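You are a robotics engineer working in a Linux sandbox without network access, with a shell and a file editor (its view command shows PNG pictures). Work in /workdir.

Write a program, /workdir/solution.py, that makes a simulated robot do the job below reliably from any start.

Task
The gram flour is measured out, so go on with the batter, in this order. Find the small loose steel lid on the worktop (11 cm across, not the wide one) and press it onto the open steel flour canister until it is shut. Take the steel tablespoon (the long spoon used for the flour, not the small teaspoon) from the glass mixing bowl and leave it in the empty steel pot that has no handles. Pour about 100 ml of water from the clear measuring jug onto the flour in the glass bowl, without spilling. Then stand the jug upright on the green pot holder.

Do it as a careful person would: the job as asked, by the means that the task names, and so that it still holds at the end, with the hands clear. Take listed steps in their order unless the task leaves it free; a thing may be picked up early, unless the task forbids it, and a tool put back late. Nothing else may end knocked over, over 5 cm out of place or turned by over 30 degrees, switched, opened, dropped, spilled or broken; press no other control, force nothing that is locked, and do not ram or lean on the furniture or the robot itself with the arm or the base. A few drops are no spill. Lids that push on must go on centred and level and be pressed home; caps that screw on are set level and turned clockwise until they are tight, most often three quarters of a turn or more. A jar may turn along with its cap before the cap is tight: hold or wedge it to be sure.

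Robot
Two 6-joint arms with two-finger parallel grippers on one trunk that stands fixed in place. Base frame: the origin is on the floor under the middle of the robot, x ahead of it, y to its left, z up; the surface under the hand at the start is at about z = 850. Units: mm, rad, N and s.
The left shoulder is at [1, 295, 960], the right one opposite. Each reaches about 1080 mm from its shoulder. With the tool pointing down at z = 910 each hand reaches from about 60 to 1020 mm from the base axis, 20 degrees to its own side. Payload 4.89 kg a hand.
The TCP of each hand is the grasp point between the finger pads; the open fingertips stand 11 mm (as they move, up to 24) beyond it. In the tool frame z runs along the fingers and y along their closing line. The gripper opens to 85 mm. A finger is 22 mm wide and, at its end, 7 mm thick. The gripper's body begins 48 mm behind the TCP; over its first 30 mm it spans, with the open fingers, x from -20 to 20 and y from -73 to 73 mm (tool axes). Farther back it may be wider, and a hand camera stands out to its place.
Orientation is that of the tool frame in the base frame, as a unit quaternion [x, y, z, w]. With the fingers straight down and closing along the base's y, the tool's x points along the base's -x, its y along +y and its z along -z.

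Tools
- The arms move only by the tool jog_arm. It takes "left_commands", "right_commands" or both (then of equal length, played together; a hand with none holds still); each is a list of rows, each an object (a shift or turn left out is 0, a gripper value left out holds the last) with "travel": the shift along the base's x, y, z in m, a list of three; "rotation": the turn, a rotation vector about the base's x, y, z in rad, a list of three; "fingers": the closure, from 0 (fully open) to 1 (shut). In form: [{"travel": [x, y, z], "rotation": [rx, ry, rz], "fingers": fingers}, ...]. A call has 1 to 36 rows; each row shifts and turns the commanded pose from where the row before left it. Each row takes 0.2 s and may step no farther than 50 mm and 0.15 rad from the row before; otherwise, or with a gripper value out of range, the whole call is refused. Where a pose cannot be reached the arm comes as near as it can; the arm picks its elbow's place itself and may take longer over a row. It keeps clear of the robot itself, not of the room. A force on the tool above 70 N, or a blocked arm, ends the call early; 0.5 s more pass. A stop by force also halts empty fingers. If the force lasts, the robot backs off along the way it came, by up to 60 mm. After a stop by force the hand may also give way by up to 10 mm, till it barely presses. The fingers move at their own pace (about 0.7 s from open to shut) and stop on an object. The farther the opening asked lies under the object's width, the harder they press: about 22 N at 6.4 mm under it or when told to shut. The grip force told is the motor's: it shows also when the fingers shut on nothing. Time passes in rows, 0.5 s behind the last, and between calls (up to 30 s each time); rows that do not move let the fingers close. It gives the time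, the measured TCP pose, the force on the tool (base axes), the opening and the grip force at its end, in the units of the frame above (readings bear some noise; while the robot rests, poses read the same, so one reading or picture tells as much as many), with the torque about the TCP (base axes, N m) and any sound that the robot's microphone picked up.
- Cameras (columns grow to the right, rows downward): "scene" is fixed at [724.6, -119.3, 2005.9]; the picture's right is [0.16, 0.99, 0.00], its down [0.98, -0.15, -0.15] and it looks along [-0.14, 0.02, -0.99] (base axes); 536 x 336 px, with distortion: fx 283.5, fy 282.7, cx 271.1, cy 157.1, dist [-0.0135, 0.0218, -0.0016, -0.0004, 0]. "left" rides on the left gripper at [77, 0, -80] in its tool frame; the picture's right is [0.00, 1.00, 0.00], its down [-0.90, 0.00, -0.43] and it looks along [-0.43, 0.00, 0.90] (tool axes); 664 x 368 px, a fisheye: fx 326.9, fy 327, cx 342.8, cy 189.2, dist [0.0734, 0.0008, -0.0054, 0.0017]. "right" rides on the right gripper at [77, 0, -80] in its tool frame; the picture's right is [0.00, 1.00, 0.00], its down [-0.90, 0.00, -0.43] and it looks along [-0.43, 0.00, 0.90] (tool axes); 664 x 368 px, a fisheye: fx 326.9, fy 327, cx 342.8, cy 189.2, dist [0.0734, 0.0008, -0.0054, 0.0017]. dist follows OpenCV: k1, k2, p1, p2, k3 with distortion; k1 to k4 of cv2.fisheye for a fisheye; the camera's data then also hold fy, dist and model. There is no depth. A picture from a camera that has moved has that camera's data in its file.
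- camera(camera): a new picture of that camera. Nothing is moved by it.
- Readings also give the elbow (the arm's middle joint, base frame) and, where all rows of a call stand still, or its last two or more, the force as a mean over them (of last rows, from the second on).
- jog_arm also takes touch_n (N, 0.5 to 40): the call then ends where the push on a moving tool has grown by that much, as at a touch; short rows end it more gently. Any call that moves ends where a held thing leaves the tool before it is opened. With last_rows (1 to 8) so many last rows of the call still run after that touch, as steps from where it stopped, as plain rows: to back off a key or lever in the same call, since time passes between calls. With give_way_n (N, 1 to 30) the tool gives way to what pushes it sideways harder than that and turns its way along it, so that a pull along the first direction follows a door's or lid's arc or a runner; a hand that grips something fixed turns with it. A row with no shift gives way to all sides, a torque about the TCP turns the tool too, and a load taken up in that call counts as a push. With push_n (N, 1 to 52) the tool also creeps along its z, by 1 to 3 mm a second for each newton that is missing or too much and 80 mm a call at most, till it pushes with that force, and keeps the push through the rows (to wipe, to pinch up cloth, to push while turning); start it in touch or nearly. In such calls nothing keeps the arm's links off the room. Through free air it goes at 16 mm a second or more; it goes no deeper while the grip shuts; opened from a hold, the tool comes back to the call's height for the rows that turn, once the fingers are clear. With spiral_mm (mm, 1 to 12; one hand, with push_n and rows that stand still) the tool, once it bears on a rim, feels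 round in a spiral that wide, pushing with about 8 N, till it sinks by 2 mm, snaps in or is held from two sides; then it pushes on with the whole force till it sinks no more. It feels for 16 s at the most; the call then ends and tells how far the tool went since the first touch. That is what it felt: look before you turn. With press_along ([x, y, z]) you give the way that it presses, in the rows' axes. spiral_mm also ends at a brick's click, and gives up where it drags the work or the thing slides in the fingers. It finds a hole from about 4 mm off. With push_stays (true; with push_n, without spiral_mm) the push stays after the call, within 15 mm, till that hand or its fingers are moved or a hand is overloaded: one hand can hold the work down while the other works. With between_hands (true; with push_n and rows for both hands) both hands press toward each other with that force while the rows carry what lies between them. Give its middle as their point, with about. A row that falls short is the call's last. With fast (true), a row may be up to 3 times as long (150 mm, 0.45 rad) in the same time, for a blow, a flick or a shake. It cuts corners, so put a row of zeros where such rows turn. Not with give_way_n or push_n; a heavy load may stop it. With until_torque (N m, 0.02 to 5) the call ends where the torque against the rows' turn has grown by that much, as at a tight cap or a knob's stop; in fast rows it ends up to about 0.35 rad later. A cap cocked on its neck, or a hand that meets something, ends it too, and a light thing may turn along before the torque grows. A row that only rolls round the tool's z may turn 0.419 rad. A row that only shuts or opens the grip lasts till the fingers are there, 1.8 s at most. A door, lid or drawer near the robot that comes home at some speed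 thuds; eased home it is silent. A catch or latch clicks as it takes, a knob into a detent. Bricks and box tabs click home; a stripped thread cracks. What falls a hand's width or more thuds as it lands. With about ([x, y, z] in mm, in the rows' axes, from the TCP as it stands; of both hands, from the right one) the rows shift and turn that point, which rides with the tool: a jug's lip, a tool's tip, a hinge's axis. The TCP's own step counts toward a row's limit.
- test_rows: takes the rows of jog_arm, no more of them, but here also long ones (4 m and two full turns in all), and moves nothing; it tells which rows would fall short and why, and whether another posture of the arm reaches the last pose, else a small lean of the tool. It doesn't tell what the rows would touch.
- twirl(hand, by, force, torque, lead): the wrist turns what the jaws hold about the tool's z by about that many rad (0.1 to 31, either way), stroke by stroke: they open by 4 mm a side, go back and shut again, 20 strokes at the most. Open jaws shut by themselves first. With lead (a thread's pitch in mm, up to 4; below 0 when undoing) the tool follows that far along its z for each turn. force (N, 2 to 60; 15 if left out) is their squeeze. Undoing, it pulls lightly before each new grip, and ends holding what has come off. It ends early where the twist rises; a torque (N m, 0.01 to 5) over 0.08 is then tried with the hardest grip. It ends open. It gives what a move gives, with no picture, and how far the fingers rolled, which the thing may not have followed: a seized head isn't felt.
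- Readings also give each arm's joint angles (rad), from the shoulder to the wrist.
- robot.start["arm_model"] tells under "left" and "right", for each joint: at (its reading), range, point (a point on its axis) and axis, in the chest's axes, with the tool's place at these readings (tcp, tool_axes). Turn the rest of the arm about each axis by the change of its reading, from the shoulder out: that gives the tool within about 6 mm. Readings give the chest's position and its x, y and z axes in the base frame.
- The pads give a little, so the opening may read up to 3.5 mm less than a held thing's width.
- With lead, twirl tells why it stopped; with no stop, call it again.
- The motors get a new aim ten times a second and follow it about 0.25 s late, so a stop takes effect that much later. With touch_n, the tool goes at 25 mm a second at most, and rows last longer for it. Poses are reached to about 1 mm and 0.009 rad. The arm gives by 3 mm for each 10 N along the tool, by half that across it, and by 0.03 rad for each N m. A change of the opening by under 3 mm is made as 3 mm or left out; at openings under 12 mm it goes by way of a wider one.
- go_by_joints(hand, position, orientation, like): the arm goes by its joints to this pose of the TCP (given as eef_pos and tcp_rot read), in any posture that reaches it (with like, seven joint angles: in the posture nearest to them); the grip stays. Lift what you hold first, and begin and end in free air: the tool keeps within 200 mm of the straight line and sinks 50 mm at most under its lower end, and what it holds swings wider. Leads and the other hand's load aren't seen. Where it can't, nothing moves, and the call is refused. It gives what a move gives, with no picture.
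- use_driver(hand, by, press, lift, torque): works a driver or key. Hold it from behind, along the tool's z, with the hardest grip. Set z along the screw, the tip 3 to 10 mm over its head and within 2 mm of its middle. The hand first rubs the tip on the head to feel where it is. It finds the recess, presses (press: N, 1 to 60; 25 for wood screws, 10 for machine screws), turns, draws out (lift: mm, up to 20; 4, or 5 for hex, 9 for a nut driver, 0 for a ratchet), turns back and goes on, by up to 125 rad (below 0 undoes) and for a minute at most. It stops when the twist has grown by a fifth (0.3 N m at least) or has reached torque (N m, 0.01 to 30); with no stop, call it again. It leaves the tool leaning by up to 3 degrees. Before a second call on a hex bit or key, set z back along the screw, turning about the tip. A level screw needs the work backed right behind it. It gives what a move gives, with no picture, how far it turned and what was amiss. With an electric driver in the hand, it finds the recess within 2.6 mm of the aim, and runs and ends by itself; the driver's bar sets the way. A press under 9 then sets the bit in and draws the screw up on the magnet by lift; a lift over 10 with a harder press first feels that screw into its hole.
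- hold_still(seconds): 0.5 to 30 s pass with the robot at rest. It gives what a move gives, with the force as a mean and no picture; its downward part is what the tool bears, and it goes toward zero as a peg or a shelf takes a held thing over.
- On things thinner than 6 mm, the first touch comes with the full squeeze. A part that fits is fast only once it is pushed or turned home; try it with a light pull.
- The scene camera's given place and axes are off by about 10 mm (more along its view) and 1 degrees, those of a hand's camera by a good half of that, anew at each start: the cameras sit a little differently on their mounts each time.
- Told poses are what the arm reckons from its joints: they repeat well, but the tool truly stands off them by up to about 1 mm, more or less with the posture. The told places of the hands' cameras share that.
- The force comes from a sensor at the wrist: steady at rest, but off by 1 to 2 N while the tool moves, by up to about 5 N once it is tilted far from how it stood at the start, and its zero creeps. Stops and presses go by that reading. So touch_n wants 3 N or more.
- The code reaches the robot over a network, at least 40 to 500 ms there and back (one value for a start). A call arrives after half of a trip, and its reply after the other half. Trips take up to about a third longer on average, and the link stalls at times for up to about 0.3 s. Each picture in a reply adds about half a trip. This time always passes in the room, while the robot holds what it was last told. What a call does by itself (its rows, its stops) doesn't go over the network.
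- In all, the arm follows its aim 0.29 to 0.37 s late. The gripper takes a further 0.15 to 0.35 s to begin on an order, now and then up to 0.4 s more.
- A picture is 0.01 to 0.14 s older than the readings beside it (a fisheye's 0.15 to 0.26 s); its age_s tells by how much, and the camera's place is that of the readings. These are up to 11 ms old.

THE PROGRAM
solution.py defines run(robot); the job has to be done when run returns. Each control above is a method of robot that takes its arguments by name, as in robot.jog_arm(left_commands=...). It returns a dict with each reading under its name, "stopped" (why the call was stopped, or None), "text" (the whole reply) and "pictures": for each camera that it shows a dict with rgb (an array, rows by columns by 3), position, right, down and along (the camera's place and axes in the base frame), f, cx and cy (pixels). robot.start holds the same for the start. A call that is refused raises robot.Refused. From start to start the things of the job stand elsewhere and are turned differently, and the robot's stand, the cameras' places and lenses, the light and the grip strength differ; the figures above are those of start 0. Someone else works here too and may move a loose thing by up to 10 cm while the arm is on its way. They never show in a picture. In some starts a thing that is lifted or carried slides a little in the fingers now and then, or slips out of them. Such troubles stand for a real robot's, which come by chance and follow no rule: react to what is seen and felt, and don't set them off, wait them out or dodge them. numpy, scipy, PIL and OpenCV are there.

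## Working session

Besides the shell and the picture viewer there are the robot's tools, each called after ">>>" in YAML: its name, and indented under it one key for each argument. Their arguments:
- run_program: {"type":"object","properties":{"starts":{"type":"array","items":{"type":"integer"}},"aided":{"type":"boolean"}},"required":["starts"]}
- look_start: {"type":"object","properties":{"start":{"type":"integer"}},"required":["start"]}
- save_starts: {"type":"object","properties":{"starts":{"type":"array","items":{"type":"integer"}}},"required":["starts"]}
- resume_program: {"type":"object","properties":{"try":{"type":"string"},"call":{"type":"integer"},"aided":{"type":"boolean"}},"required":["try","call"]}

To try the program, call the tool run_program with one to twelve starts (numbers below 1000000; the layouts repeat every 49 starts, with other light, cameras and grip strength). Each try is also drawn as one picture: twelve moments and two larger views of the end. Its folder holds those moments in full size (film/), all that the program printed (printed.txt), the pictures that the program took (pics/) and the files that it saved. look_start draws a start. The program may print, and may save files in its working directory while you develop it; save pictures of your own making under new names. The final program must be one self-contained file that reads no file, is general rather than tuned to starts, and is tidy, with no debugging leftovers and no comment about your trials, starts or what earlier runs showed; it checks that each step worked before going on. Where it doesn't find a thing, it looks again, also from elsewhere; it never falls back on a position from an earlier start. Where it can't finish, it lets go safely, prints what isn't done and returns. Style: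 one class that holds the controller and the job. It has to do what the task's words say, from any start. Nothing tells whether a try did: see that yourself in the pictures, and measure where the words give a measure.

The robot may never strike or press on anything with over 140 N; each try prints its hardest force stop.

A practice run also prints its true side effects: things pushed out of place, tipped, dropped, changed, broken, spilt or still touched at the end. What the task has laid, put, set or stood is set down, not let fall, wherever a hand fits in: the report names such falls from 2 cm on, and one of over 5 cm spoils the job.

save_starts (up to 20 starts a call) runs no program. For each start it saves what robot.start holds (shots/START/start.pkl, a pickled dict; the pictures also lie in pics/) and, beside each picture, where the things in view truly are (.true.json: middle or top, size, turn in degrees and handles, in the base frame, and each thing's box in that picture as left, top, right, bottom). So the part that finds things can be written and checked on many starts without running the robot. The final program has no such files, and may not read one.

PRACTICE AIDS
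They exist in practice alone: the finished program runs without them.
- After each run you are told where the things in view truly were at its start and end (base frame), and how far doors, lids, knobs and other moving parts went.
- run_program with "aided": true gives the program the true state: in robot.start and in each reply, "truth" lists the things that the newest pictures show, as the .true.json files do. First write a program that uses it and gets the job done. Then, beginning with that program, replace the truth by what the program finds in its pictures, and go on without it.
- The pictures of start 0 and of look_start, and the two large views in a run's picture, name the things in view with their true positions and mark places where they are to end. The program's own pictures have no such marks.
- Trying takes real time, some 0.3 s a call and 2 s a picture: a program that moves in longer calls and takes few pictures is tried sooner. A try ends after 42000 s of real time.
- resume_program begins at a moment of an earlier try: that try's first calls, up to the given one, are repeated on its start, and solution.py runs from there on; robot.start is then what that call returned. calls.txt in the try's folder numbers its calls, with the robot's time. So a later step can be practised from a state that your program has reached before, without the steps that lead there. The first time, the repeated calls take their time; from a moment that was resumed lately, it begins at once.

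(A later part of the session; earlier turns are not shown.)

```bash
cd /workdir; cat > dev/common.py <<'E'
import json,glob,pickle,numpy as np,cv2
def truth(s):
    T={}
    for c in ['scene','left','right']:
        for t in json.load(open(f'/workdir/shots/{s}/pics/000_{c}.true.json'))['things']: T[t['name']]=t
    return T
def start(s): return pickle.load(open(f'/workdir/shots/{s}/start.pkl','rb'))
def montage(ims,cols,path,scale=1):
    h=max(i.shape[0] for i in ims); w=max(i.shape[1] for i in ims)
    rows=(len(ims)+cols-1)//cols
    M=np.zeros((rows*h,cols*w,3),np.uint8)
    for k,i in enumerate(ims):
        if i.ndim==2: i=np.dstack([i]*3)
        M[k//cols*h:k//cols*h+i.shape[0],k%cols*w:k%cols*w+i.shape[1]]=i
    if scale!=1: M=cv2.resize(M,None,fx=scale,fy=scale,interpolation=cv2.INTER_CUBIC)
    cv2.imwrite(path,M[...,::-1])
E
cat > dev/tab.py <<'E'
from common import *
for s in range(52):
    T=truth(s)
    b=np.array(T['glass mixing bowl']['centre'][:2])
    o=b-[952,-81]
    f=lambda n:(str((np.array(T[n]['centre'][:2])).astype(int).tolist())+'/%d'%T[n]['yaw']) if n in T else '-'
    print(s,'bowl',b.astype(int),'can',f('gram flour canister'),'lid',f('gram flour canister lid'),'pot',f('small steel pot'),'jug',f('measuring jug'),'hold',f('pot holder'),'sp',f('steel tablespoon'))
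names=set()
for s in range(52): names|=set(truth(s))
print(names)
E
cd dev; python3 tab.py; python3 -c "
from common import *
montage([start(s)['pictures']['scene']['rgb'] for s in (0,1,2,8)],2,'../viz/a.png',1.8)
"
```

```text
0 bowl [ 952 -131] can [438, 126]/-104 lid [490, 260]/-90 pot [473, -79]/4 jug [846, -336]/173 hold [429, -349]/54 sp [918, -167]/-152
1 bowl [952 -31] can [397, 199]/-19 lid [490, 360]/-90 pot [424, 7]/45 jug [845, -246]/24 hold [425, -315]/169 sp [918, -67]/-152
2 bowl [ 952 -131] can [502, 66]/-92 lid [490, 260]/-90 pot [442, -174]/176 jug [765, -315]/-125 hold [464, -391]/-81 sp [918, -167]/-152
3 bowl [952 -81] can [419, 155]/129 lid [490, 310]/-90 pot [441, -63]/-150 jug [860, -293]/84 hold [429, -364]/48 sp [918, -117]/-152
4 bowl [952 -81] can [398, 152]/-25 lid [490, 310]/-90 pot [401, -96]/10 jug [914, -294]/161 hold [470, -343]/78 sp [918, -117]/-152
5 bowl [952 -81] can [480, 103]/162 lid [490, 310]/-90 pot [480, -60]/-90 jug [765, -265]/-125 hold [470, -255]/-84 sp [918, -117]/-152
6 bowl [902 -81] can [422, 172]/6 lid [440, 310]/-90 pot [420, -103]/-176 jug [821, -301]/-14 hold [378, -385]/137 sp [868, -117]/-152
7 bowl [952 -81] can [501, 120]/-179 lid [490, 310]/-90 pot [439, -60]/-21 jug [765, -265]/-125 hold [508, -346]/-114 sp [918, -117]/-152
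8 bowl [1002  -81] can [464, 168]/-19 lid - pot [459, -42]/113 jug [986, -306]/-163 hold [513, -364]/-138 sp [968, -117]/-152
9 bowl [1002  -81] can [543, 161]/148 lid [540, 310]/-90 pot [498, -53]/-37 jug [855, -286]/178 hold [505, -359]/-177 sp [968, -117]/-152
10 bowl [952 -81] can [498, 166]/-96 lid [490, 310]/-90 pot [493, -42]/5 jug [750, -306]/162 hold [455, -289]/27 sp [918, -117]/-152
11 bowl [952 -31] can [447, 227]/-88 lid [490, 360]/-90 pot [462, 27]/17 jug [848, -247]/-26 hold [431, -284]/119 sp [918, -67]/-152
12 bowl [902 -81] can [340, 124]/-35 lid [440, 310]/-90 pot [430, -60]/-90 jug [716, -306]/-15 hold [367, -268]/-11 sp [868, -117]/-152
13 bowl [902 -81] can [459, 168]/14 lid [440, 310]/-90 pot [366, -34]/-114 jug [872, -268]/-4 hold [399, -308]/112 sp [868, -117]/-152
14 bowl [1002  -81] can [455, 128]/-100 lid [540, 310]/-90 pot [530, -60]/-90 jug [815, -265]/-125 hold [486, -289]/123 sp [968, -117]/-152
15 bowl [1002  -81] can [545, 164]/97 lid [540, 310]/-90 pot [525, -35]/100 jug [853, -292]/0 hold [520, -277]/-9 sp [968, -117]/-152
16 bowl [1002  -81] can [447, 164]/-122 lid [540, 310]/-90 pot [450, -87]/-165 jug [815, -265]/-125 hold [481, -292]/-90 sp [968, -117]/-152
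17 bowl [902 -81] can [442, 104]/-158 lid [440, 310]/-90 pot [386, -76]/-7 jug [715, -265]/-125 hold [406, -317]/28 sp [868, -117]/-152
18 bowl [902 -31] can [443, 166]/15 lid [440, 360]/-90 pot [416, -35]/51 jug [715, -215]/-125 hold [450, -310]/179 sp [868, -67]/-152
19 bowl [ 952 -131] can [401, 116]/169 lid [490, 260]/-90 pot [480, -110]/-90 jug [711, -369]/175 hold [443, -342]/-17 sp [918, -167]/-152
20 bowl [902 -81] can [417, 146]/-85 lid [440, 310]/-90 pot [355, -97]/73 jug [715, -265]/-125 hold [383, -342]/-67 sp [868, -117]/-152
21 bowl [ 902 -131] can [433, 92]/-149 lid [440, 260]/-90 pot [365, -103]/-123 jug [690, -343]/-172 hold [368, -389]/-179 sp [868, -167]/-152
22 bowl [952 -81] can [397, 145]/153 lid [490, 310]/-90 pot [480, -60]/-90 jug [718, -307]/0 hold [424, -286]/24 sp [918, -117]/-152
23 bowl [ 952 -131] can [378, 117]/13 lid [490, 260]/-90 pot [430, -123]/168 jug [752, -361]/-168 hold [433, -402]/-5 sp [918, -167]/-152
24 bowl [902 -81] can [434, 169]/-90 lid [440, 310]/-90 pot [385, -11]/37 jug [793, -299]/87 hold [389, -272]/126 sp [868, -117]/-152
25 bowl [952 -81] can [431, 114]/-137 lid [490, 310]/-90 pot [451, -67]/-80 jug [814, -288]/-163 hold [467, -374]/-124 sp [918, -117]/-152
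26 bowl [ 902 -131] can [405, 75]/170 lid [440, 260]/-90 pot [402, -122]/-53 jug [731, -344]/-5 hold [389, -378]/-150 sp [868, -167]/-152
27 bowl [ 902 -131] can [455, 70]/5 lid [440, 260]/-90 pot [385, -116]/-54 jug [907, -347]/87 hold [413, -407]/-104 sp [868, -167]/-152
28 bowl [ 952 -131] can [536, 131]/170 lid [490, 260]/-90 pot [471, -83]/-141 jug [828, -350]/-2 hold [470, -420]/2 sp [918, -167]/-152
29 bowl [952 -31] can [508, 214]/137 lid [490, 360]/-90 pot [462, 36]/-177 jug [740, -264]/-7 hold [409, -232]/95 sp [918, -67]/-152
30 bowl [952 -31] can [419, 219]/-167 lid [490, 360]/-90 pot [416, -17]/-84 jug [690, -254]/-174 hold [464, -242]/19 sp [918, -67]/-152
31 bowl [952 -31] can [363, 315]/-84 lid [490, 360]/-90 pot [455, 117]/-114 jug [898, -259]/167 hold [451, -228]/4 sp [918, -67]/-152
32 bowl [ 952 -131] can [423, 98]/170 lid [490, 260]/-90 pot [460, -90]/168 jug [739, -347]/-178 hold [437, -365]/-128 sp [918, -167]/-152
33 bowl [902 -31] can [433, 172]/-15 lid [440, 360]/-90 pot [405, -27]/108 jug [782, -250]/178 hold [378, -263]/12 sp [868, -67]/-152
34 bowl [902 -81] can [406, 104]/77 lid [440, 310]/-90 pot [420, -113]/30 jug [715, -265]/-125 hold [414, -378]/168 sp [868, -117]/-152
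35 bowl [952 -81] can [373, 116]/6 lid [490, 310]/-90 pot [464, -99]/129 jug [724, -311]/-3 hold [409, -348]/-171 sp [918, -117]/-152
36 bowl [1002  -31] can [435, 208]/36 lid [540, 360]/-90 pot [469, -33]/103 jug [834, -247]/-179 hold [564, -300]/121 sp [968, -67]/-152
37 bowl [952 -81] can [465, 151]/120 lid [490, 310]/-90 pot [427, -40]/64 jug [720, -306]/-9 hold [417, -328]/14 sp [918, -117]/-152
38 bowl [952 -31] can [514, 163]/79 lid - pot [422, -20]/87 jug [765, -215]/-125 hold [421, -272]/29 sp [918, -67]/-152
39 bowl [952 -31] can [617, 224]/88 lid [490, 360]/-90 pot [418, 20]/-82 jug [765, -215]/-125 hold [426, -264]/-159 sp [918, -67]/-152
40 bowl [1002 -131] can [563, 69]/-10 lid [540, 260]/-90 pot [451, -122]/19 jug [819, -356]/164 hold [536, -422]/164 sp [968, -167]/-152
41 bowl [952 -31] can [418, 153]/8 lid [490, 360]/-90 pot [419, -40]/-162 jug [752, -263]/-9 hold [453, -308]/-168 sp [918, -67]/-152
42 bowl [1002  -81] can [465, 163]/1 lid [540, 310]/-90 pot [525, -89]/-92 jug [829, -288]/-92 hold [493, -346]/42 sp [968, -117]/-152
43 bowl [902 -81] can [467, 153]/-24 lid [440, 310]/-90 pot [383, -43]/89 jug [729, -293]/3 hold [404, -375]/-121 sp [868, -117]/-152
44 bowl [902 -81] can [354, 119]/-123 lid [440, 310]/-90 pot [387, -92]/-147 jug [865, -293]/10 hold [362, -358]/-175 sp [868, -117]/-152
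45 bowl [902 -81] can [414, 106]/163 lid [440, 310]/-90 pot [361, -79]/-170 jug [716, -300]/-170 hold [372, -350]/174 sp [868, -117]/-152
46 bowl [1002  -31] can [506, 142]/-99 lid [540, 360]/-90 pot [456, -59]/23 jug [851, -224]/-180 hold [464, -296]/-176 sp [968, -67]/-152
47 bowl [1002 -131] can [499, 132]/-90 lid - pot [529, -63]/65 jug [905, -335]/-2 hold [539, -420]/87 sp [968, -167]/-152
48 bowl [ 902 -131] can [436, 104]/-144 lid [440, 260]/-90 pot [392, -103]/124 jug [744, -372]/-2 hold [408, -401]/-83 sp [868, -167]/-152
49 bowl [ 952 -131] can [438, 126]/-104 lid [490, 260]/-90 pot [473, -79]/4 jug [846, -336]/173 hold [429, -349]/54 sp [918, -167]/-152
50 bowl [952 -31] can [397, 199]/-19 lid [490, 360]/-90 pot [424, 7]/45 jug [845, -246]/24 hold [425, -315]/169 sp [918, -67]/-152
51 bowl [ 952 -131] can [502, 66]/-92 lid [490, 260]/-90 pot [442, -174]/176 jug [765, -315]/-125 hold [464, -391]/-81 sp [918, -167]/-152
{'teaspoon', 'kitchen scale tare button', 'big burner knob', 'small steel pot', 'cumin seed cup', 'coriander powder cup', 'measuring jug', 'glass mixing bowl', 'steel kadai pan', 'skimmer', 'spice box lid', 'chopped onion bowl', 'gram flour canister', 'pot holder', 'ladle', 'turner', 'big burner pan support', 'pot cupboard drawer', 'chopped coriander bowl', 'steel tablespoon', 'chopped green chilli bowl', 'gram flour canister lid'}
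```

View /workdir/viz/a.png

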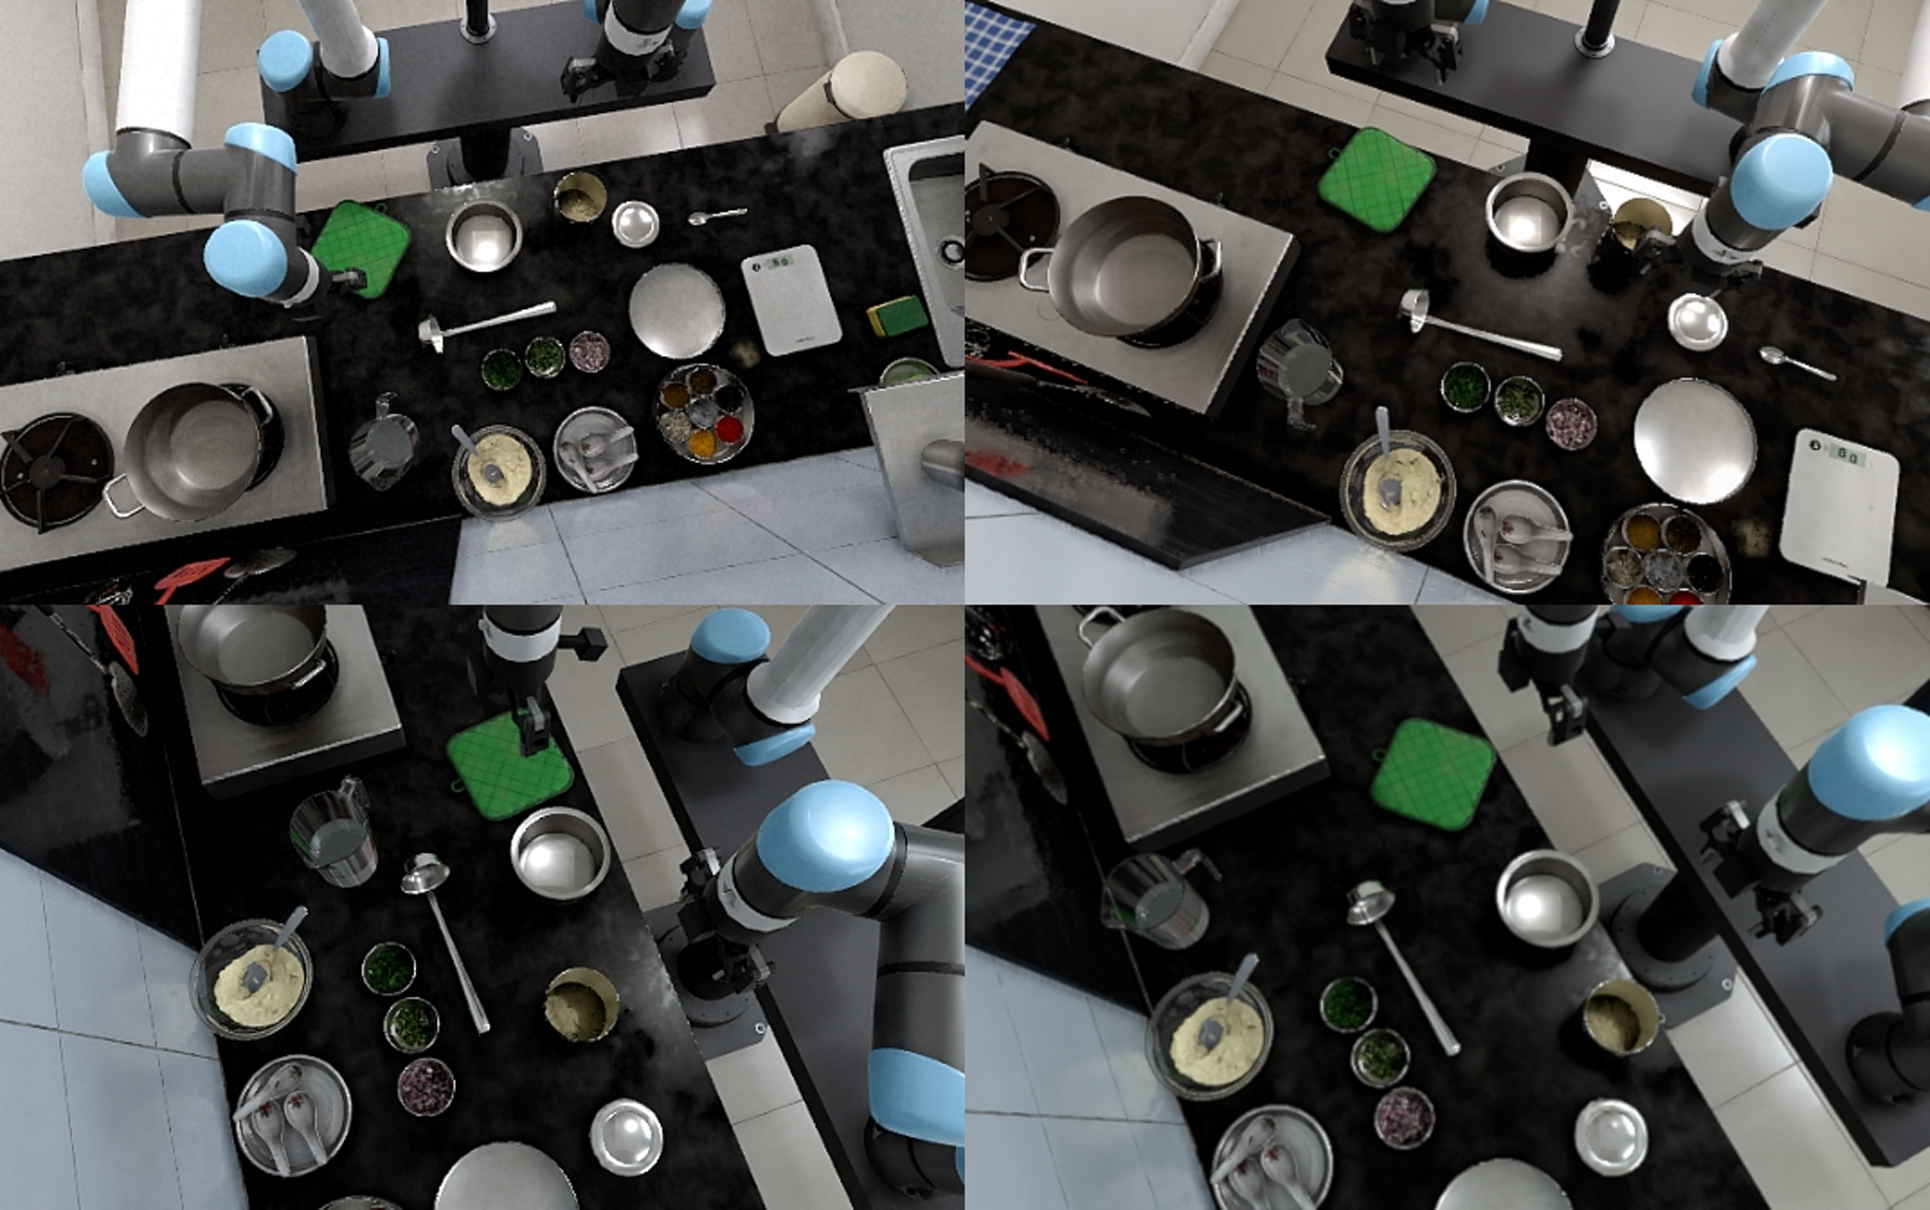

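```bash
cd /workdir/dev; python3 -c "
from common import *
seen={}
for s in range(52):
    T=truth(s)
    o=np.array(T['glass mixing bowl']['centre'])-[952,-81,890]
    for n,t in T.items():
        seen.setdefault(n,[]).append((np.array(t['centre'])-o,t))
for n,l in seen.items():
    P=np.array([a for a,b in l]); t=dict(l[0][1]); t.pop('box',0); t.pop('centre'); t.pop('name')
    print(n,len(l),P.min(0),P.max(0),t)
for s in (0,1,2,3,4,5):
    p=start(s)['pictures']
    for c in p: print(s,c,p[c]['f'],p[c]['cx'],p[c]['cy'],p[c]['dist'])
ims=[]
for s in (0,3,5,9):
    T=json.load(open(f'../shots/{s}/pics/000_left.true.json'))['things']
    for t in T:
        if t['name']=='gram flour canister lid':
            l,tp,r,b=t['box']; im=start(s)['pictures']['left']['rgb']
            cx,cy=(l+r)//2,(tp+b)//2
            ims.append(cv2.resize(im[max(cy-60,0):cy+60,max(cx-60,0):cx+60],None,fx=4,fy=4,interpolation=cv2.INTER_CUBIC))
montage(ims,4,'../viz/a.png')
"
```

```text
gram flour canister 52 [363.  92. 912.] [617. 265. 912.] {'size': [104.0, 104.0, 125.0], 'yaw': -104.0, 'tilt': 0, 'foot_top_z': [850.0, 975.0]}
steel tablespoon 52 [ 918. -117.  905.] [ 918. -117.  905.] {'size': [190.0, 46.0, 57.0], 'yaw': -152.0, 'tilt': 20, 'foot_top_z': [845.0, 965.0]}
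small steel pot 52 [ 400. -124.  894.] [493.  67. 894.] {'size': [158.0, 158.0, 88.0], 'yaw': 4.0, 'tilt': 0, 'foot_top_z': [850.0, 938.0]}
measuring jug 52 [ 690. -322.  922.] [ 957. -265.  922.] {'size': [173.0, 120.0, 145.0], 'yaw': 173.0, 'tilt': 0, 'foot_top_z': [850.0, 995.0], 'handles': [[767.0, -326.0, 930.0]]}
glass mixing bowl 52 [952. -81. 890.] [952. -81. 890.] {'size': [184.0, 184.0, 81.0], 'yaw': -90.0, 'tilt': 0, 'foot_top_z': [850.0, 931.0]}
pot holder 52 [ 409. -385.  856.] [ 514. -255.  856.] {'size': [182.0, 201.0, 12.0], 'yaw': 54.0, 'tilt': 0, 'foot_top_z': [850.0, 862.0]}
ladle 46 [650. -50. 894.] [650. -50. 894.] {'size': [309.0, 82.0, 87.0], 'yaw': -86.0, 'tilt': 0, 'foot_top_z': [850.0, 937.0], 'handles': [[647.0, -44.0, 867.0]]}
big burner knob 17 [ 606. -590.  906.] [ 606. -590.  906.] {'handles': [[598.0, -640.0, 906.0]], 'moves': 'turns', 'axis': [-1.0, 0.0, 0.0], 'pivot': [618.0, -640.0, 906.0], 'now': 0.0, 'shut_open': [0.0, 170.0]}
steel kadai pan 15 [ 795. -590. 1036.] [ 795. -590. 1036.] {'size': [310.0, 228.0, 101.0], 'yaw': -65.0, 'tilt': 0, 'foot_top_z': [986.0, 1087.0], 'handles': [[732.0, -506.0, 1080.0], [858.0, -774.0, 1080.0]]}
big burner pan support 11 [ 795. -590.  964.] [ 795. -590.  964.] {'size': [216.0, 216.0, 44.0], 'yaw': -90.0, 'tilt': 0, 'foot_top_z': [942.0, 986.0]}
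chopped coriander bowl 21 [755. -40. 868.] [755. -40. 868.] {'size': [84.0, 84.0, 37.0], 'yaw': -90.0, 'tilt': 0, 'foot_top_z': [850.0, 887.0]}
pot cupboard drawer 4 [ 620. -290.  726.] [ 620. -290.  726.] {'handles': [[331.0, -340.0, 747.0]], 'moves': 'slides', 'axis': [-1.0, 0.0, 0.0], 'now': 0.0, 'shut_open': [0.0, 575.0]}
gram flour canister lid 49 [490. 310. 859.] [490. 310. 859.] {'size': [112.0, 112.0, 18.0], 'yaw': -90.0, 'tilt': 0, 'foot_top_z': [850.0, 868.0]}
skimmer 10 [ 981. -470. 1237.] [ 981. -470. 1237.] {'size': [344.0, 105.0, 19.0], 'yaw': -175.0, 'tilt': 91, 'foot_top_z': [1065.0, 1410.0], 'handles': [[983.0, -520.0, 1351.0]]}
chopped onion bowl 22 [750. 150. 868.] [750. 150. 868.] {'size': [84.0, 84.0, 37.0], 'yaw': -90.0, 'tilt': 0, 'foot_top_z': [850.0, 887.0]}
chopped green chilli bowl 15 [745.  55. 868.] [745.  55. 868.] {'size': [84.0, 84.0, 37.0], 'yaw': -90.0, 'tilt': 0, 'foot_top_z': [850.0, 887.0]}
spice box lid 17 [695. 360. 857.] [695. 360. 857.] {'size': [210.0, 210.0, 14.0], 'yaw': -90.0, 'tilt': 0, 'foot_top_z': [850.0, 864.0]}
teaspoon 11 [500. 500. 857.] [500. 500. 857.] {'size': [140.0, 29.0, 14.0], 'yaw': -90.0, 'tilt': 0, 'foot_top_z': [850.0, 864.0], 'handles': [[500.0, 569.0, 857.0]]}
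turner 3 [ 980. -570. 1246.] [ 980. -570. 1246.] {'size': [327.0, 77.0, 19.0], 'yaw': 180.0, 'tilt': 92, 'foot_top_z': [1083.0, 1410.0], 'handles': [[934.0, -570.0, 1352.0]]}
coriander powder cup 3 [872. 313. 868.] [872. 313. 868.] {'size': [60.0, 60.0, 28.0], 'yaw': -90.0, 'tilt': 0, 'foot_top_z': [854.0, 882.0]}
kitchen scale tare button 1 [632. 550. 869.] [632. 550. 869.] {'handles': [[582.0, 550.0, 871.0]], 'moves': 'slides', 'axis': [0.0, 0.0, -1.0], 'now': -0.0, 'shut_open': [0.0, 2.0]}
cumin seed cup 2 [853. 374. 868.] [853. 374. 868.] {'size': [60.0, 60.0, 28.0], 'yaw': -90.0, 'tilt': 0, 'foot_top_z': [854.0, 882.0]}
0 scene 283.5 271.1 157.1 [-0.0135  0.0218 -0.0016 -0.0004  0.    ]
0 right 326.9 342.8 189.2 [ 0.0734  0.0008 -0.0054  0.0017]
0 left 326.9 342.8 189.2 [ 0.0734  0.0008 -0.0054  0.0017]
1 scene 347.8 271.1 157.1 [-0.0135  0.0218 -0.0016 -0.0004  0.    ]
1 right 326.9 342.8 189.2 [ 0.0734  0.0008 -0.0054  0.0017]
1 left 326.9 342.8 189.2 [ 0.0734  0.0008 -0.0054  0.0017]
2 scene 368.6 271.1 157.1 [-0.0135  0.0218 -0.0016 -0.0004  0.    ]
2 right 326.9 342.8 189.2 [ 0.0734  0.0008 -0.0054  0.0017]
2 left 326.9 342.8 189.2 [ 0.0734  0.0008 -0.0054  0.0017]
3 scene 272.2 271.1 157.1 [-0.0135  0.0218 -0.0016 -0.0004  0.    ]
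3 right 326.9 342.8 189.2 [ 0.0734  0.0008 -0.0054  0.0017]
3 left 326.9 342.8 189.2 [ 0.0734  0.0008 -0.0054  0.0017]
4 scene 352.0 271.1 157.1 [-0.0135  0.0218 -0.0016 -0.0004  0.    ]
4 right 326.9 342.8 189.2 [ 0.0734  0.0008 -0.0054  0.0017]
4 left 326.9 342.8 189.2 [ 0.0734  0.0008 -0.0054  0.0017]
5 scene 278.6 271.1 157.1 [-0.0135  0.0218 -0.0016 -0.0004  0.    ]
5 right 326.9 342.8 189.2 [ 0.0734  0.0008 -0.0054  0.0017]
5 left 326.9 342.8 189.2 [ 0.0734  0.0008 -0.0054  0.0017]
```

View /workdir/viz/a.png

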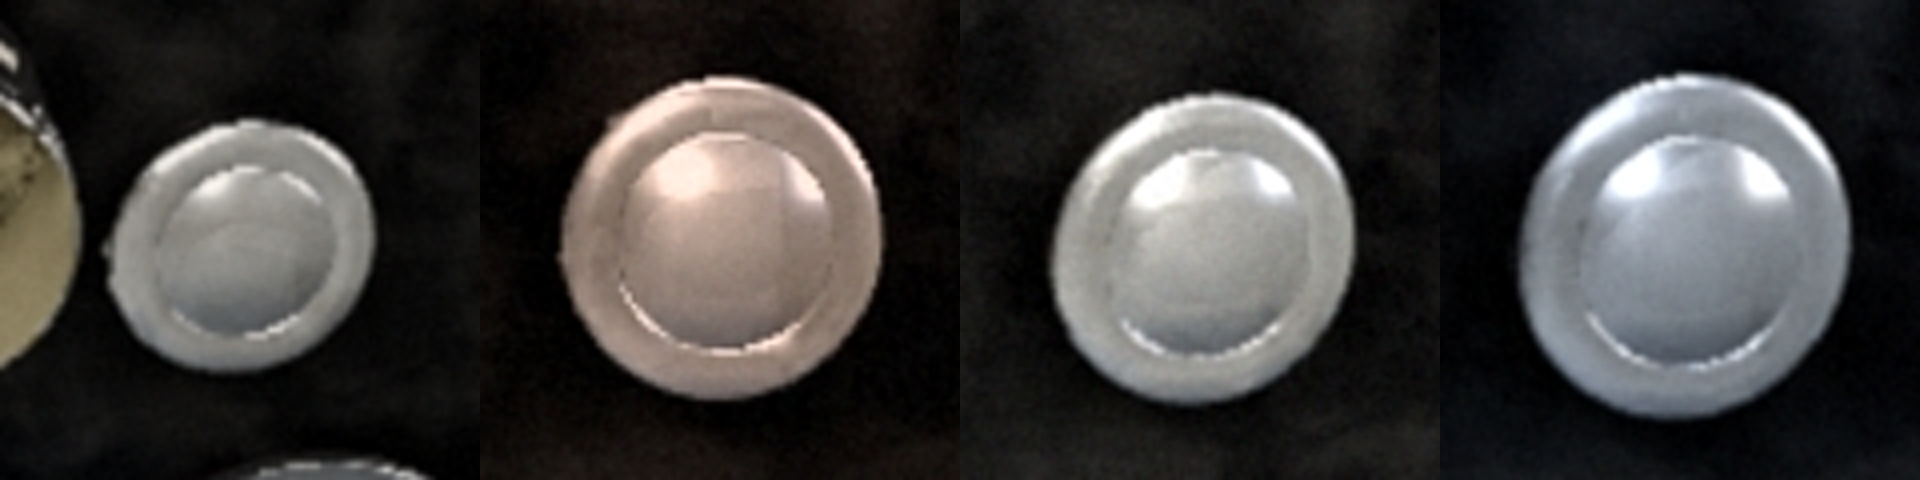

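```bash
cd /workdir; cat > dev/base.py <<'E'
import numpy as np, cv2, pickle, time
from scipy.spatial.transform import Rotation as Rot
np.set_printoptions(precision=3, suppress=True, linewidth=160)
def unit(v):
    v=np.asarray(v,float); return v/np.linalg.norm(v)
def frame(z,x):
    """tool frame from finger direction z and a hint for the tool's x"""
    z=unit(z); x=np.asarray(x,float); x=unit(x-z*(x@z)); return np.column_stack([x,np.cross(z,x),z])
CAMP=np.array([77,0,-80.]); CAMA=unit([-0.43,0,0.9])
class B:
    def __init__(s,robot):
        s.r=robot; s.last=dict(robot.start); s.n=0
        s.truth={t['name']:t for t in s.tl(robot.start)}
    def tl(s,o):
        t=o.get('truth') or []
        return t['things'] if isinstance(t,dict) else t
    def took(s,o):
        s.last.update(o)
        for t in s.tl(o): s.truth[t['name']]=t
        if o.get('stopped'): print('STOP',o['stopped'])
        return o
    def pose(s,h): return np.array(s.last[h+'_eef_pos'],float),Rot.from_quat(s.last[h+'_tcp_rot']).as_matrix()
    def rows(s,p0,R0,p1,R1,n):
        rv=Rot.from_matrix(R1@R0.T).as_rotvec()
        return [dict(travel=((p1-p0)/n/1000).tolist(),rotation=(rv/n).tolist()) for _ in range(n)]
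    def move(s,goals,step=40,turn=0.13,fingers=None,**kw):
        n=1; P={}
        for h,(p,R) in goals.items():
            p0,R0=s.pose(h); p=p0 if p is None else np.asarray(p,float); R=R0 if R is None else R
            P[h]=(p0,R0,p,R)
            n=max(n,int(np.ceil(np.linalg.norm(p-p0)/step)),int(np.ceil(Rot.from_matrix(R@R0.T).magnitude()/turn)))
        rows={h:s.rows(*P[h],n) for h in P}
        if fingers is not None:
            for h in rows: rows[h][0]['fingers']=fingers
        for i in range(0,n,36):
            o=s.took(s.r.jog_arm(**{h+'_commands':rows[h][i:i+36] for h in rows},**kw))
            if o['stopped']: break
        for h in P:
            e=np.linalg.norm(s.pose(h)[0]-P[h][2])
            if e>3 and not kw: print('short',h,round(e,1),s.last[h+'_joint angles'])
        return o
    def grip(s,h,f,n=4):
        return s.took(s.r.jog_arm(**{h+'_commands':[dict(fingers=f)]+[{'travel':[0,0,0]}]*(n-1)}))
    def campose(s,eye,target,xh):
        a=unit(np.asarray(target,float)-eye); xh=np.asarray(xh,float)
        up=unit(xh-a*(xh@a))
        Cw=np.column_stack([up,np.cross(a,up),a]); ut=np.array([CAMA[2],0,-CAMA[0]]); Ct=np.column_stack([ut,np.cross(CAMA,ut),CAMA])
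        R=Cw@Ct.T
        return np.asarray(eye,float)-R@CAMP,R
    def shot(s,c,name):
        o=s.took(s.r.camera(camera=c)); p=o['pictures'][c]
        pickle.dump(dict(pic=p,truth=s.truth,read={k:v for k,v in s.last.items() if k not in('pictures','truth','arm_model')}),open(name+'.pkl','wb'))
        return p
    def T(s,n): return np.array(s.truth[n]['centre'],float)
    def show(s,h,tag=''):
        L=s.last
        print(tag,h,'t',L['time_s'],'p',L[h+'_eef_pos'],'F',L[h+'_force'],'T',L[h+'_wrist_torque'],'w',L[h+'_gripper_width'],'g',L[h+'_grip_force'])
E
cat > dev/e1.py <<'E'
def run(robot):
    b=B(robot)
    print(robot.start.keys()); print([m for m in dir(robot) if not m.startswith('_')])
    lid=b.T('gram flour canister lid'); can=b.T('gram flour canister'); jug=b.T('measuring jug'); bowl=b.T('glass mixing bowl')
    o=b.move({'left':(lid+[0,0,200],None)})
    print(o['text']); print(o.keys(),o['pictures'].keys())
    b.shot('left','l0')
    b.move({'left':(lid+[0,0,50],None)}); b.shot('left','l1')
    b.move({'left':(lid+[0,40,200],None)})
    # side view of the lid from the left
    R=frame([0,-1,-0.7],[0,0,1])
    b.move({'left':(lid+[0,120,200],R)})
    b.move({'left':(lid+[0,110,40],R)}); b.shot('left','l2')
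    b.move({'left':(lid+[0,110,200],R)}); b.shot('left','l3')
    R=frame([0,-1,-0.7],[0,0,-1])
    b.move({'left':(can+[0,100,200],frame([0,0,-1],[0,1,0]))})
    b.move({'left':(can+[0,0,120],frame([0,0,-1],[0,1,0]))}); b.shot('left','l4')
    b.move({'left':(np.array([400,350,1200.]),frame([0,0,-1],[-1,0,0]))})
    b.move({'right':(jug+[-30,0,200],None)}); b.shot('right','r0')
    b.move({'right':(jug+[-20,0,110],None)}); b.shot('right','r1')
    b.move({'right':(bowl+[-90,-20,200],None)}); b.shot('right','r2')
    b.move({'right':(bowl+[-90,-20,110],None)}); b.shot('right','r3')
    R=frame([1,0,-0.3],[0,0,1])
    b.move({'right':(np.array([700,-300,1100.]),None)})
    b.move({'right':(np.array([700,-300,1100.]),R)})
    b.move({'right':(jug+[-130,0,30],R)}); b.shot('right','r4')
    b.move({'right':(jug+[-130,-70,30],R)}); b.shot('right','r5')
    b.move({'right':(jug+[-130,0,130],R)})
    b.move({'right':(bowl+[-180,-30,80],R)}); b.shot('right','r6')
    print(b.last['text'])
E
cat dev/base.py dev/e1.py > solution.py
```

```text
(no output)
```

>>> run_program:
  starts: [3]
  aided: true

```text
start 3: the program ran to its end; ended at 42 s after 31 calls; force stops 0; side effects: none; picture: runs/004_start3/film.png
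truly, at the start (base frame, mm): gram flour canister middle [419.0, 155.0, 912.0], turned 129.0 degrees; steel tablespoon middle [918.0, -117.0, 905.0], turned -152.0 degrees; small steel pot middle [441.0, -63.0, 894.0], turned -150.0 degrees; measuring jug middle [860.0, -293.0, 922.0], turned 84.0 degrees; glass mixing bowl middle [952.0, -81.0, 890.0], turned -90.0 degrees; pot holder middle [429.0, -364.0, 856.0], turned 48.0 degrees; gram flour canister lid middle [490.0, 310.0, 859.0], turned -90.0 degrees; ladle middle [650.0, -50.0, 894.0], turned -86.0 degrees; spice box lid middle [695.0, 360.0, 857.0], turned -90.0 degrees; teaspoon middle [500.0, 500.0, 857.0], turned -90.0 degrees; chopped onion bowl middle [750.0, 150.0, 868.0], turned -90.0 degrees
truly, at the end (base frame, mm): gram flour canister middle [419.0, 155.0, 912.0], turned 129.0 degrees; steel tablespoon middle [918.0, -117.0, 905.0], turned -152.0 degrees; small steel pot middle [441.0, -63.0, 894.0], turned -150.0 degrees; measuring jug middle [860.0, -293.0, 922.0], turned 84.0 degrees; glass mixing bowl middle [952.0, -81.0, 890.0], turned -90.0 degrees; pot holder middle [429.0, -364.0, 856.0], turned 48.0 degrees; ladle middle [650.0, -50.0, 894.0], turned -86.0 degrees; big burner pan support middle [795.0, -590.0, 964.0], turned -90.0 degrees; chopped coriander bowl middle [755.0, -40.0, 868.0], turned -90.0 degrees; steel kadai pan middle [795.0, -590.0, 1036.0], turned -65.0 degrees; big burner knob middle [606.0, -590.0, 906.0], turned to 0.0 degrees (shut 0.0, open 170.0); gram flour canister lid middle [490.0, 310.0, 859.0], turned -90.0 degrees; chopped green chilli bowl middle [745.0, 55.0, 868.0], turned -90.0 degrees; teaspoon middle [500.0, 500.0, 857.0], turned -90.0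 degrees; skimmer middle [981.0, -470.0, 1237.0], turned -175.0 degrees
truly, parts that move: kitchen scale tare button slides from 0 (shut) to 2 (open) mm: -0 at the start, -0 to -0 on the way, -0 at the end; big burner knob turns from 0 (shut) to 170 (open) degrees: 0 at the start, 0 to 0 on the way, 0 at the end
dict_keys(['stopped', 'text', 'time_s', 'left_eef_pos', 'left_tcp_rot', 'left_force', 'left_wrist_torque', 'left_gripper_width', 'left_grip_force', 'left_joint angles', 'left_elbow', 'right_eef_pos', 'right_tcp_rot', 'right_force', 'right_wrist_torque', 'right_gripper_width', 'right_grip_force', 'right_joint angles', 'right_elbow', 'chest position', 'chest axes', 'truth', 'pictures', 'arm_model'])
['Refused', 'start']
time_s: 1.6
left_eef_pos: [489.5, 310.0, 1059.2]
left_tcp_rot: [0.001, 1.0, -0.001, 0.0]
left_force: [0.8, 0.1, 0.9]
left_wrist_torque: [-0.01, 0.1, 0.01]
left_gripper_width: 85.2
left_grip_force: 0.1
left_joint angles: [-0.058, -0.145, 0.0, 1.918, 1.773, 1.569, -0.059]
left_elbow: [-1.0, 409.1, 1381.2]
right_eef_pos: [503.6, -246.1, 1224.3]
right_tcp_rot: [0.0, 1.0, 0.0, 0.0]
right_force: [-0.2, 0.2, -0.2]
right_wrist_torque: [-0.03, -0.03, -0.01]
right_gripper_width: 85.2
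right_grip_force: 0.1
right_joint angles: [0.089, -0.061, 0.0, 1.421, 1.36, 1.571, 0.089]
right_elbow: [32.9, -414.9, 1384.0]
left joints allow a turn about the tool's z of: [2.967, -2.967]
chest position: [-0.2, -0.0, 960.1]
chest axes: [[1.0, 0.0, 0.0001], [0.0, 1.0, 0.0], [-0.0001, 0.0, 1.0]]
dict_keys(['stopped', 'text', 'time_s', 'left_eef_pos', 'left_tcp_rot', 'left_force', 'left_wrist_torque', 'left_gripper_width', 'left_grip_force', 'left_joint angles', 'left_elbow', 'right_eef_pos', 'right_tcp_rot', 'right_force', 'right_wrist_torque', 'right_gripper_width', 'right_grip_force', 'right_joint angles', 'right_elbow', "left joints allow a turn about the tool's z of", 'chest position', 'chest axes', 'truth', 'pictures']) dict_keys([])
short right 39.4 [0.182, 1.1, 0.0, 0.033, 1.136, 1.573, 0.182]
short right 66.5 [-0.045, 0.496, 0.0, 2.143, 3.918, 1.501, 3.063]
short right 102.5 [-0.159, 0.611, 0.0, 2.14, 4.018, 1.414, 3.063]
short right 201.0 [-0.058, 0.63, 0.0, 2.094, 3.99, 1.508, 3.06]
taken
```

```bash
cd /workdir; ls runs/004_start3 runs/004_start3/*/ | head -70; cat runs/004_start3/calls.txt | cut -c1-150 | head -8; cat >> dev/common.py <<'E'
def load(run,name):
    return pickle.load(open(glob.glob(f'/workdir/runs/{run}*/**/{name}.pkl',recursive=True)[0],'rb'))
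E
cd dev; python3 -c "
from common import *
montage([load('004',n)['pic']['rgb'] for n in ('l0','l1','l2','l4')],2,'../viz/a.png',1.4)
montage([load('004',n)['pic']['rgb'] for n in ('r0','r1','r2','r3','r4','r6')],2,'../viz/b.png',1.4)
"
```

```text
runs/004_start3:
calls.txt
film
film.png
l0.pkl
l1.pkl
l2.pkl
l3.pkl
l4.pkl
pics
printed.txt
r0.pkl
r1.pkl
r2.pkl
r3.pkl
r4.pkl
r5.pkl
r6.pkl
solution.py

runs/004_start3/film/:
00_0s.png
01_8s.png
02_8s.png
03_18s.png
04_18s.png
05_25s.png
06_25s.png
07_32s.png
08_32s.png
09_37s.png
10_37s.png
11_42s.png

runs/004_start3/pics/:
000_left.json
000_left.png
000_right.json
000_right.png
000_scene.json
000_scene.png
002_left.json
002_left.png
004_left.json
004_left.png
009_left.json
009_left.png
011_left.json
011_left.png
015_left.json
015_left.png
019_right.json
019_right.png
021_right.json
021_right.png
023_right.json
023_right.png
025_right.json
025_right.png
031_right.json
031_right.png
033_right.json
033_right.png
036_right.json
036_right.png
1 1.6 s jog_arm
2 1.7 s camera
3 3.2 s jog_arm
4 3.3 s camera
5 4.8 s jog_arm
6 8.3 s jog_arm
7 9.9 s jog_arm
8 10.0 s camera
```

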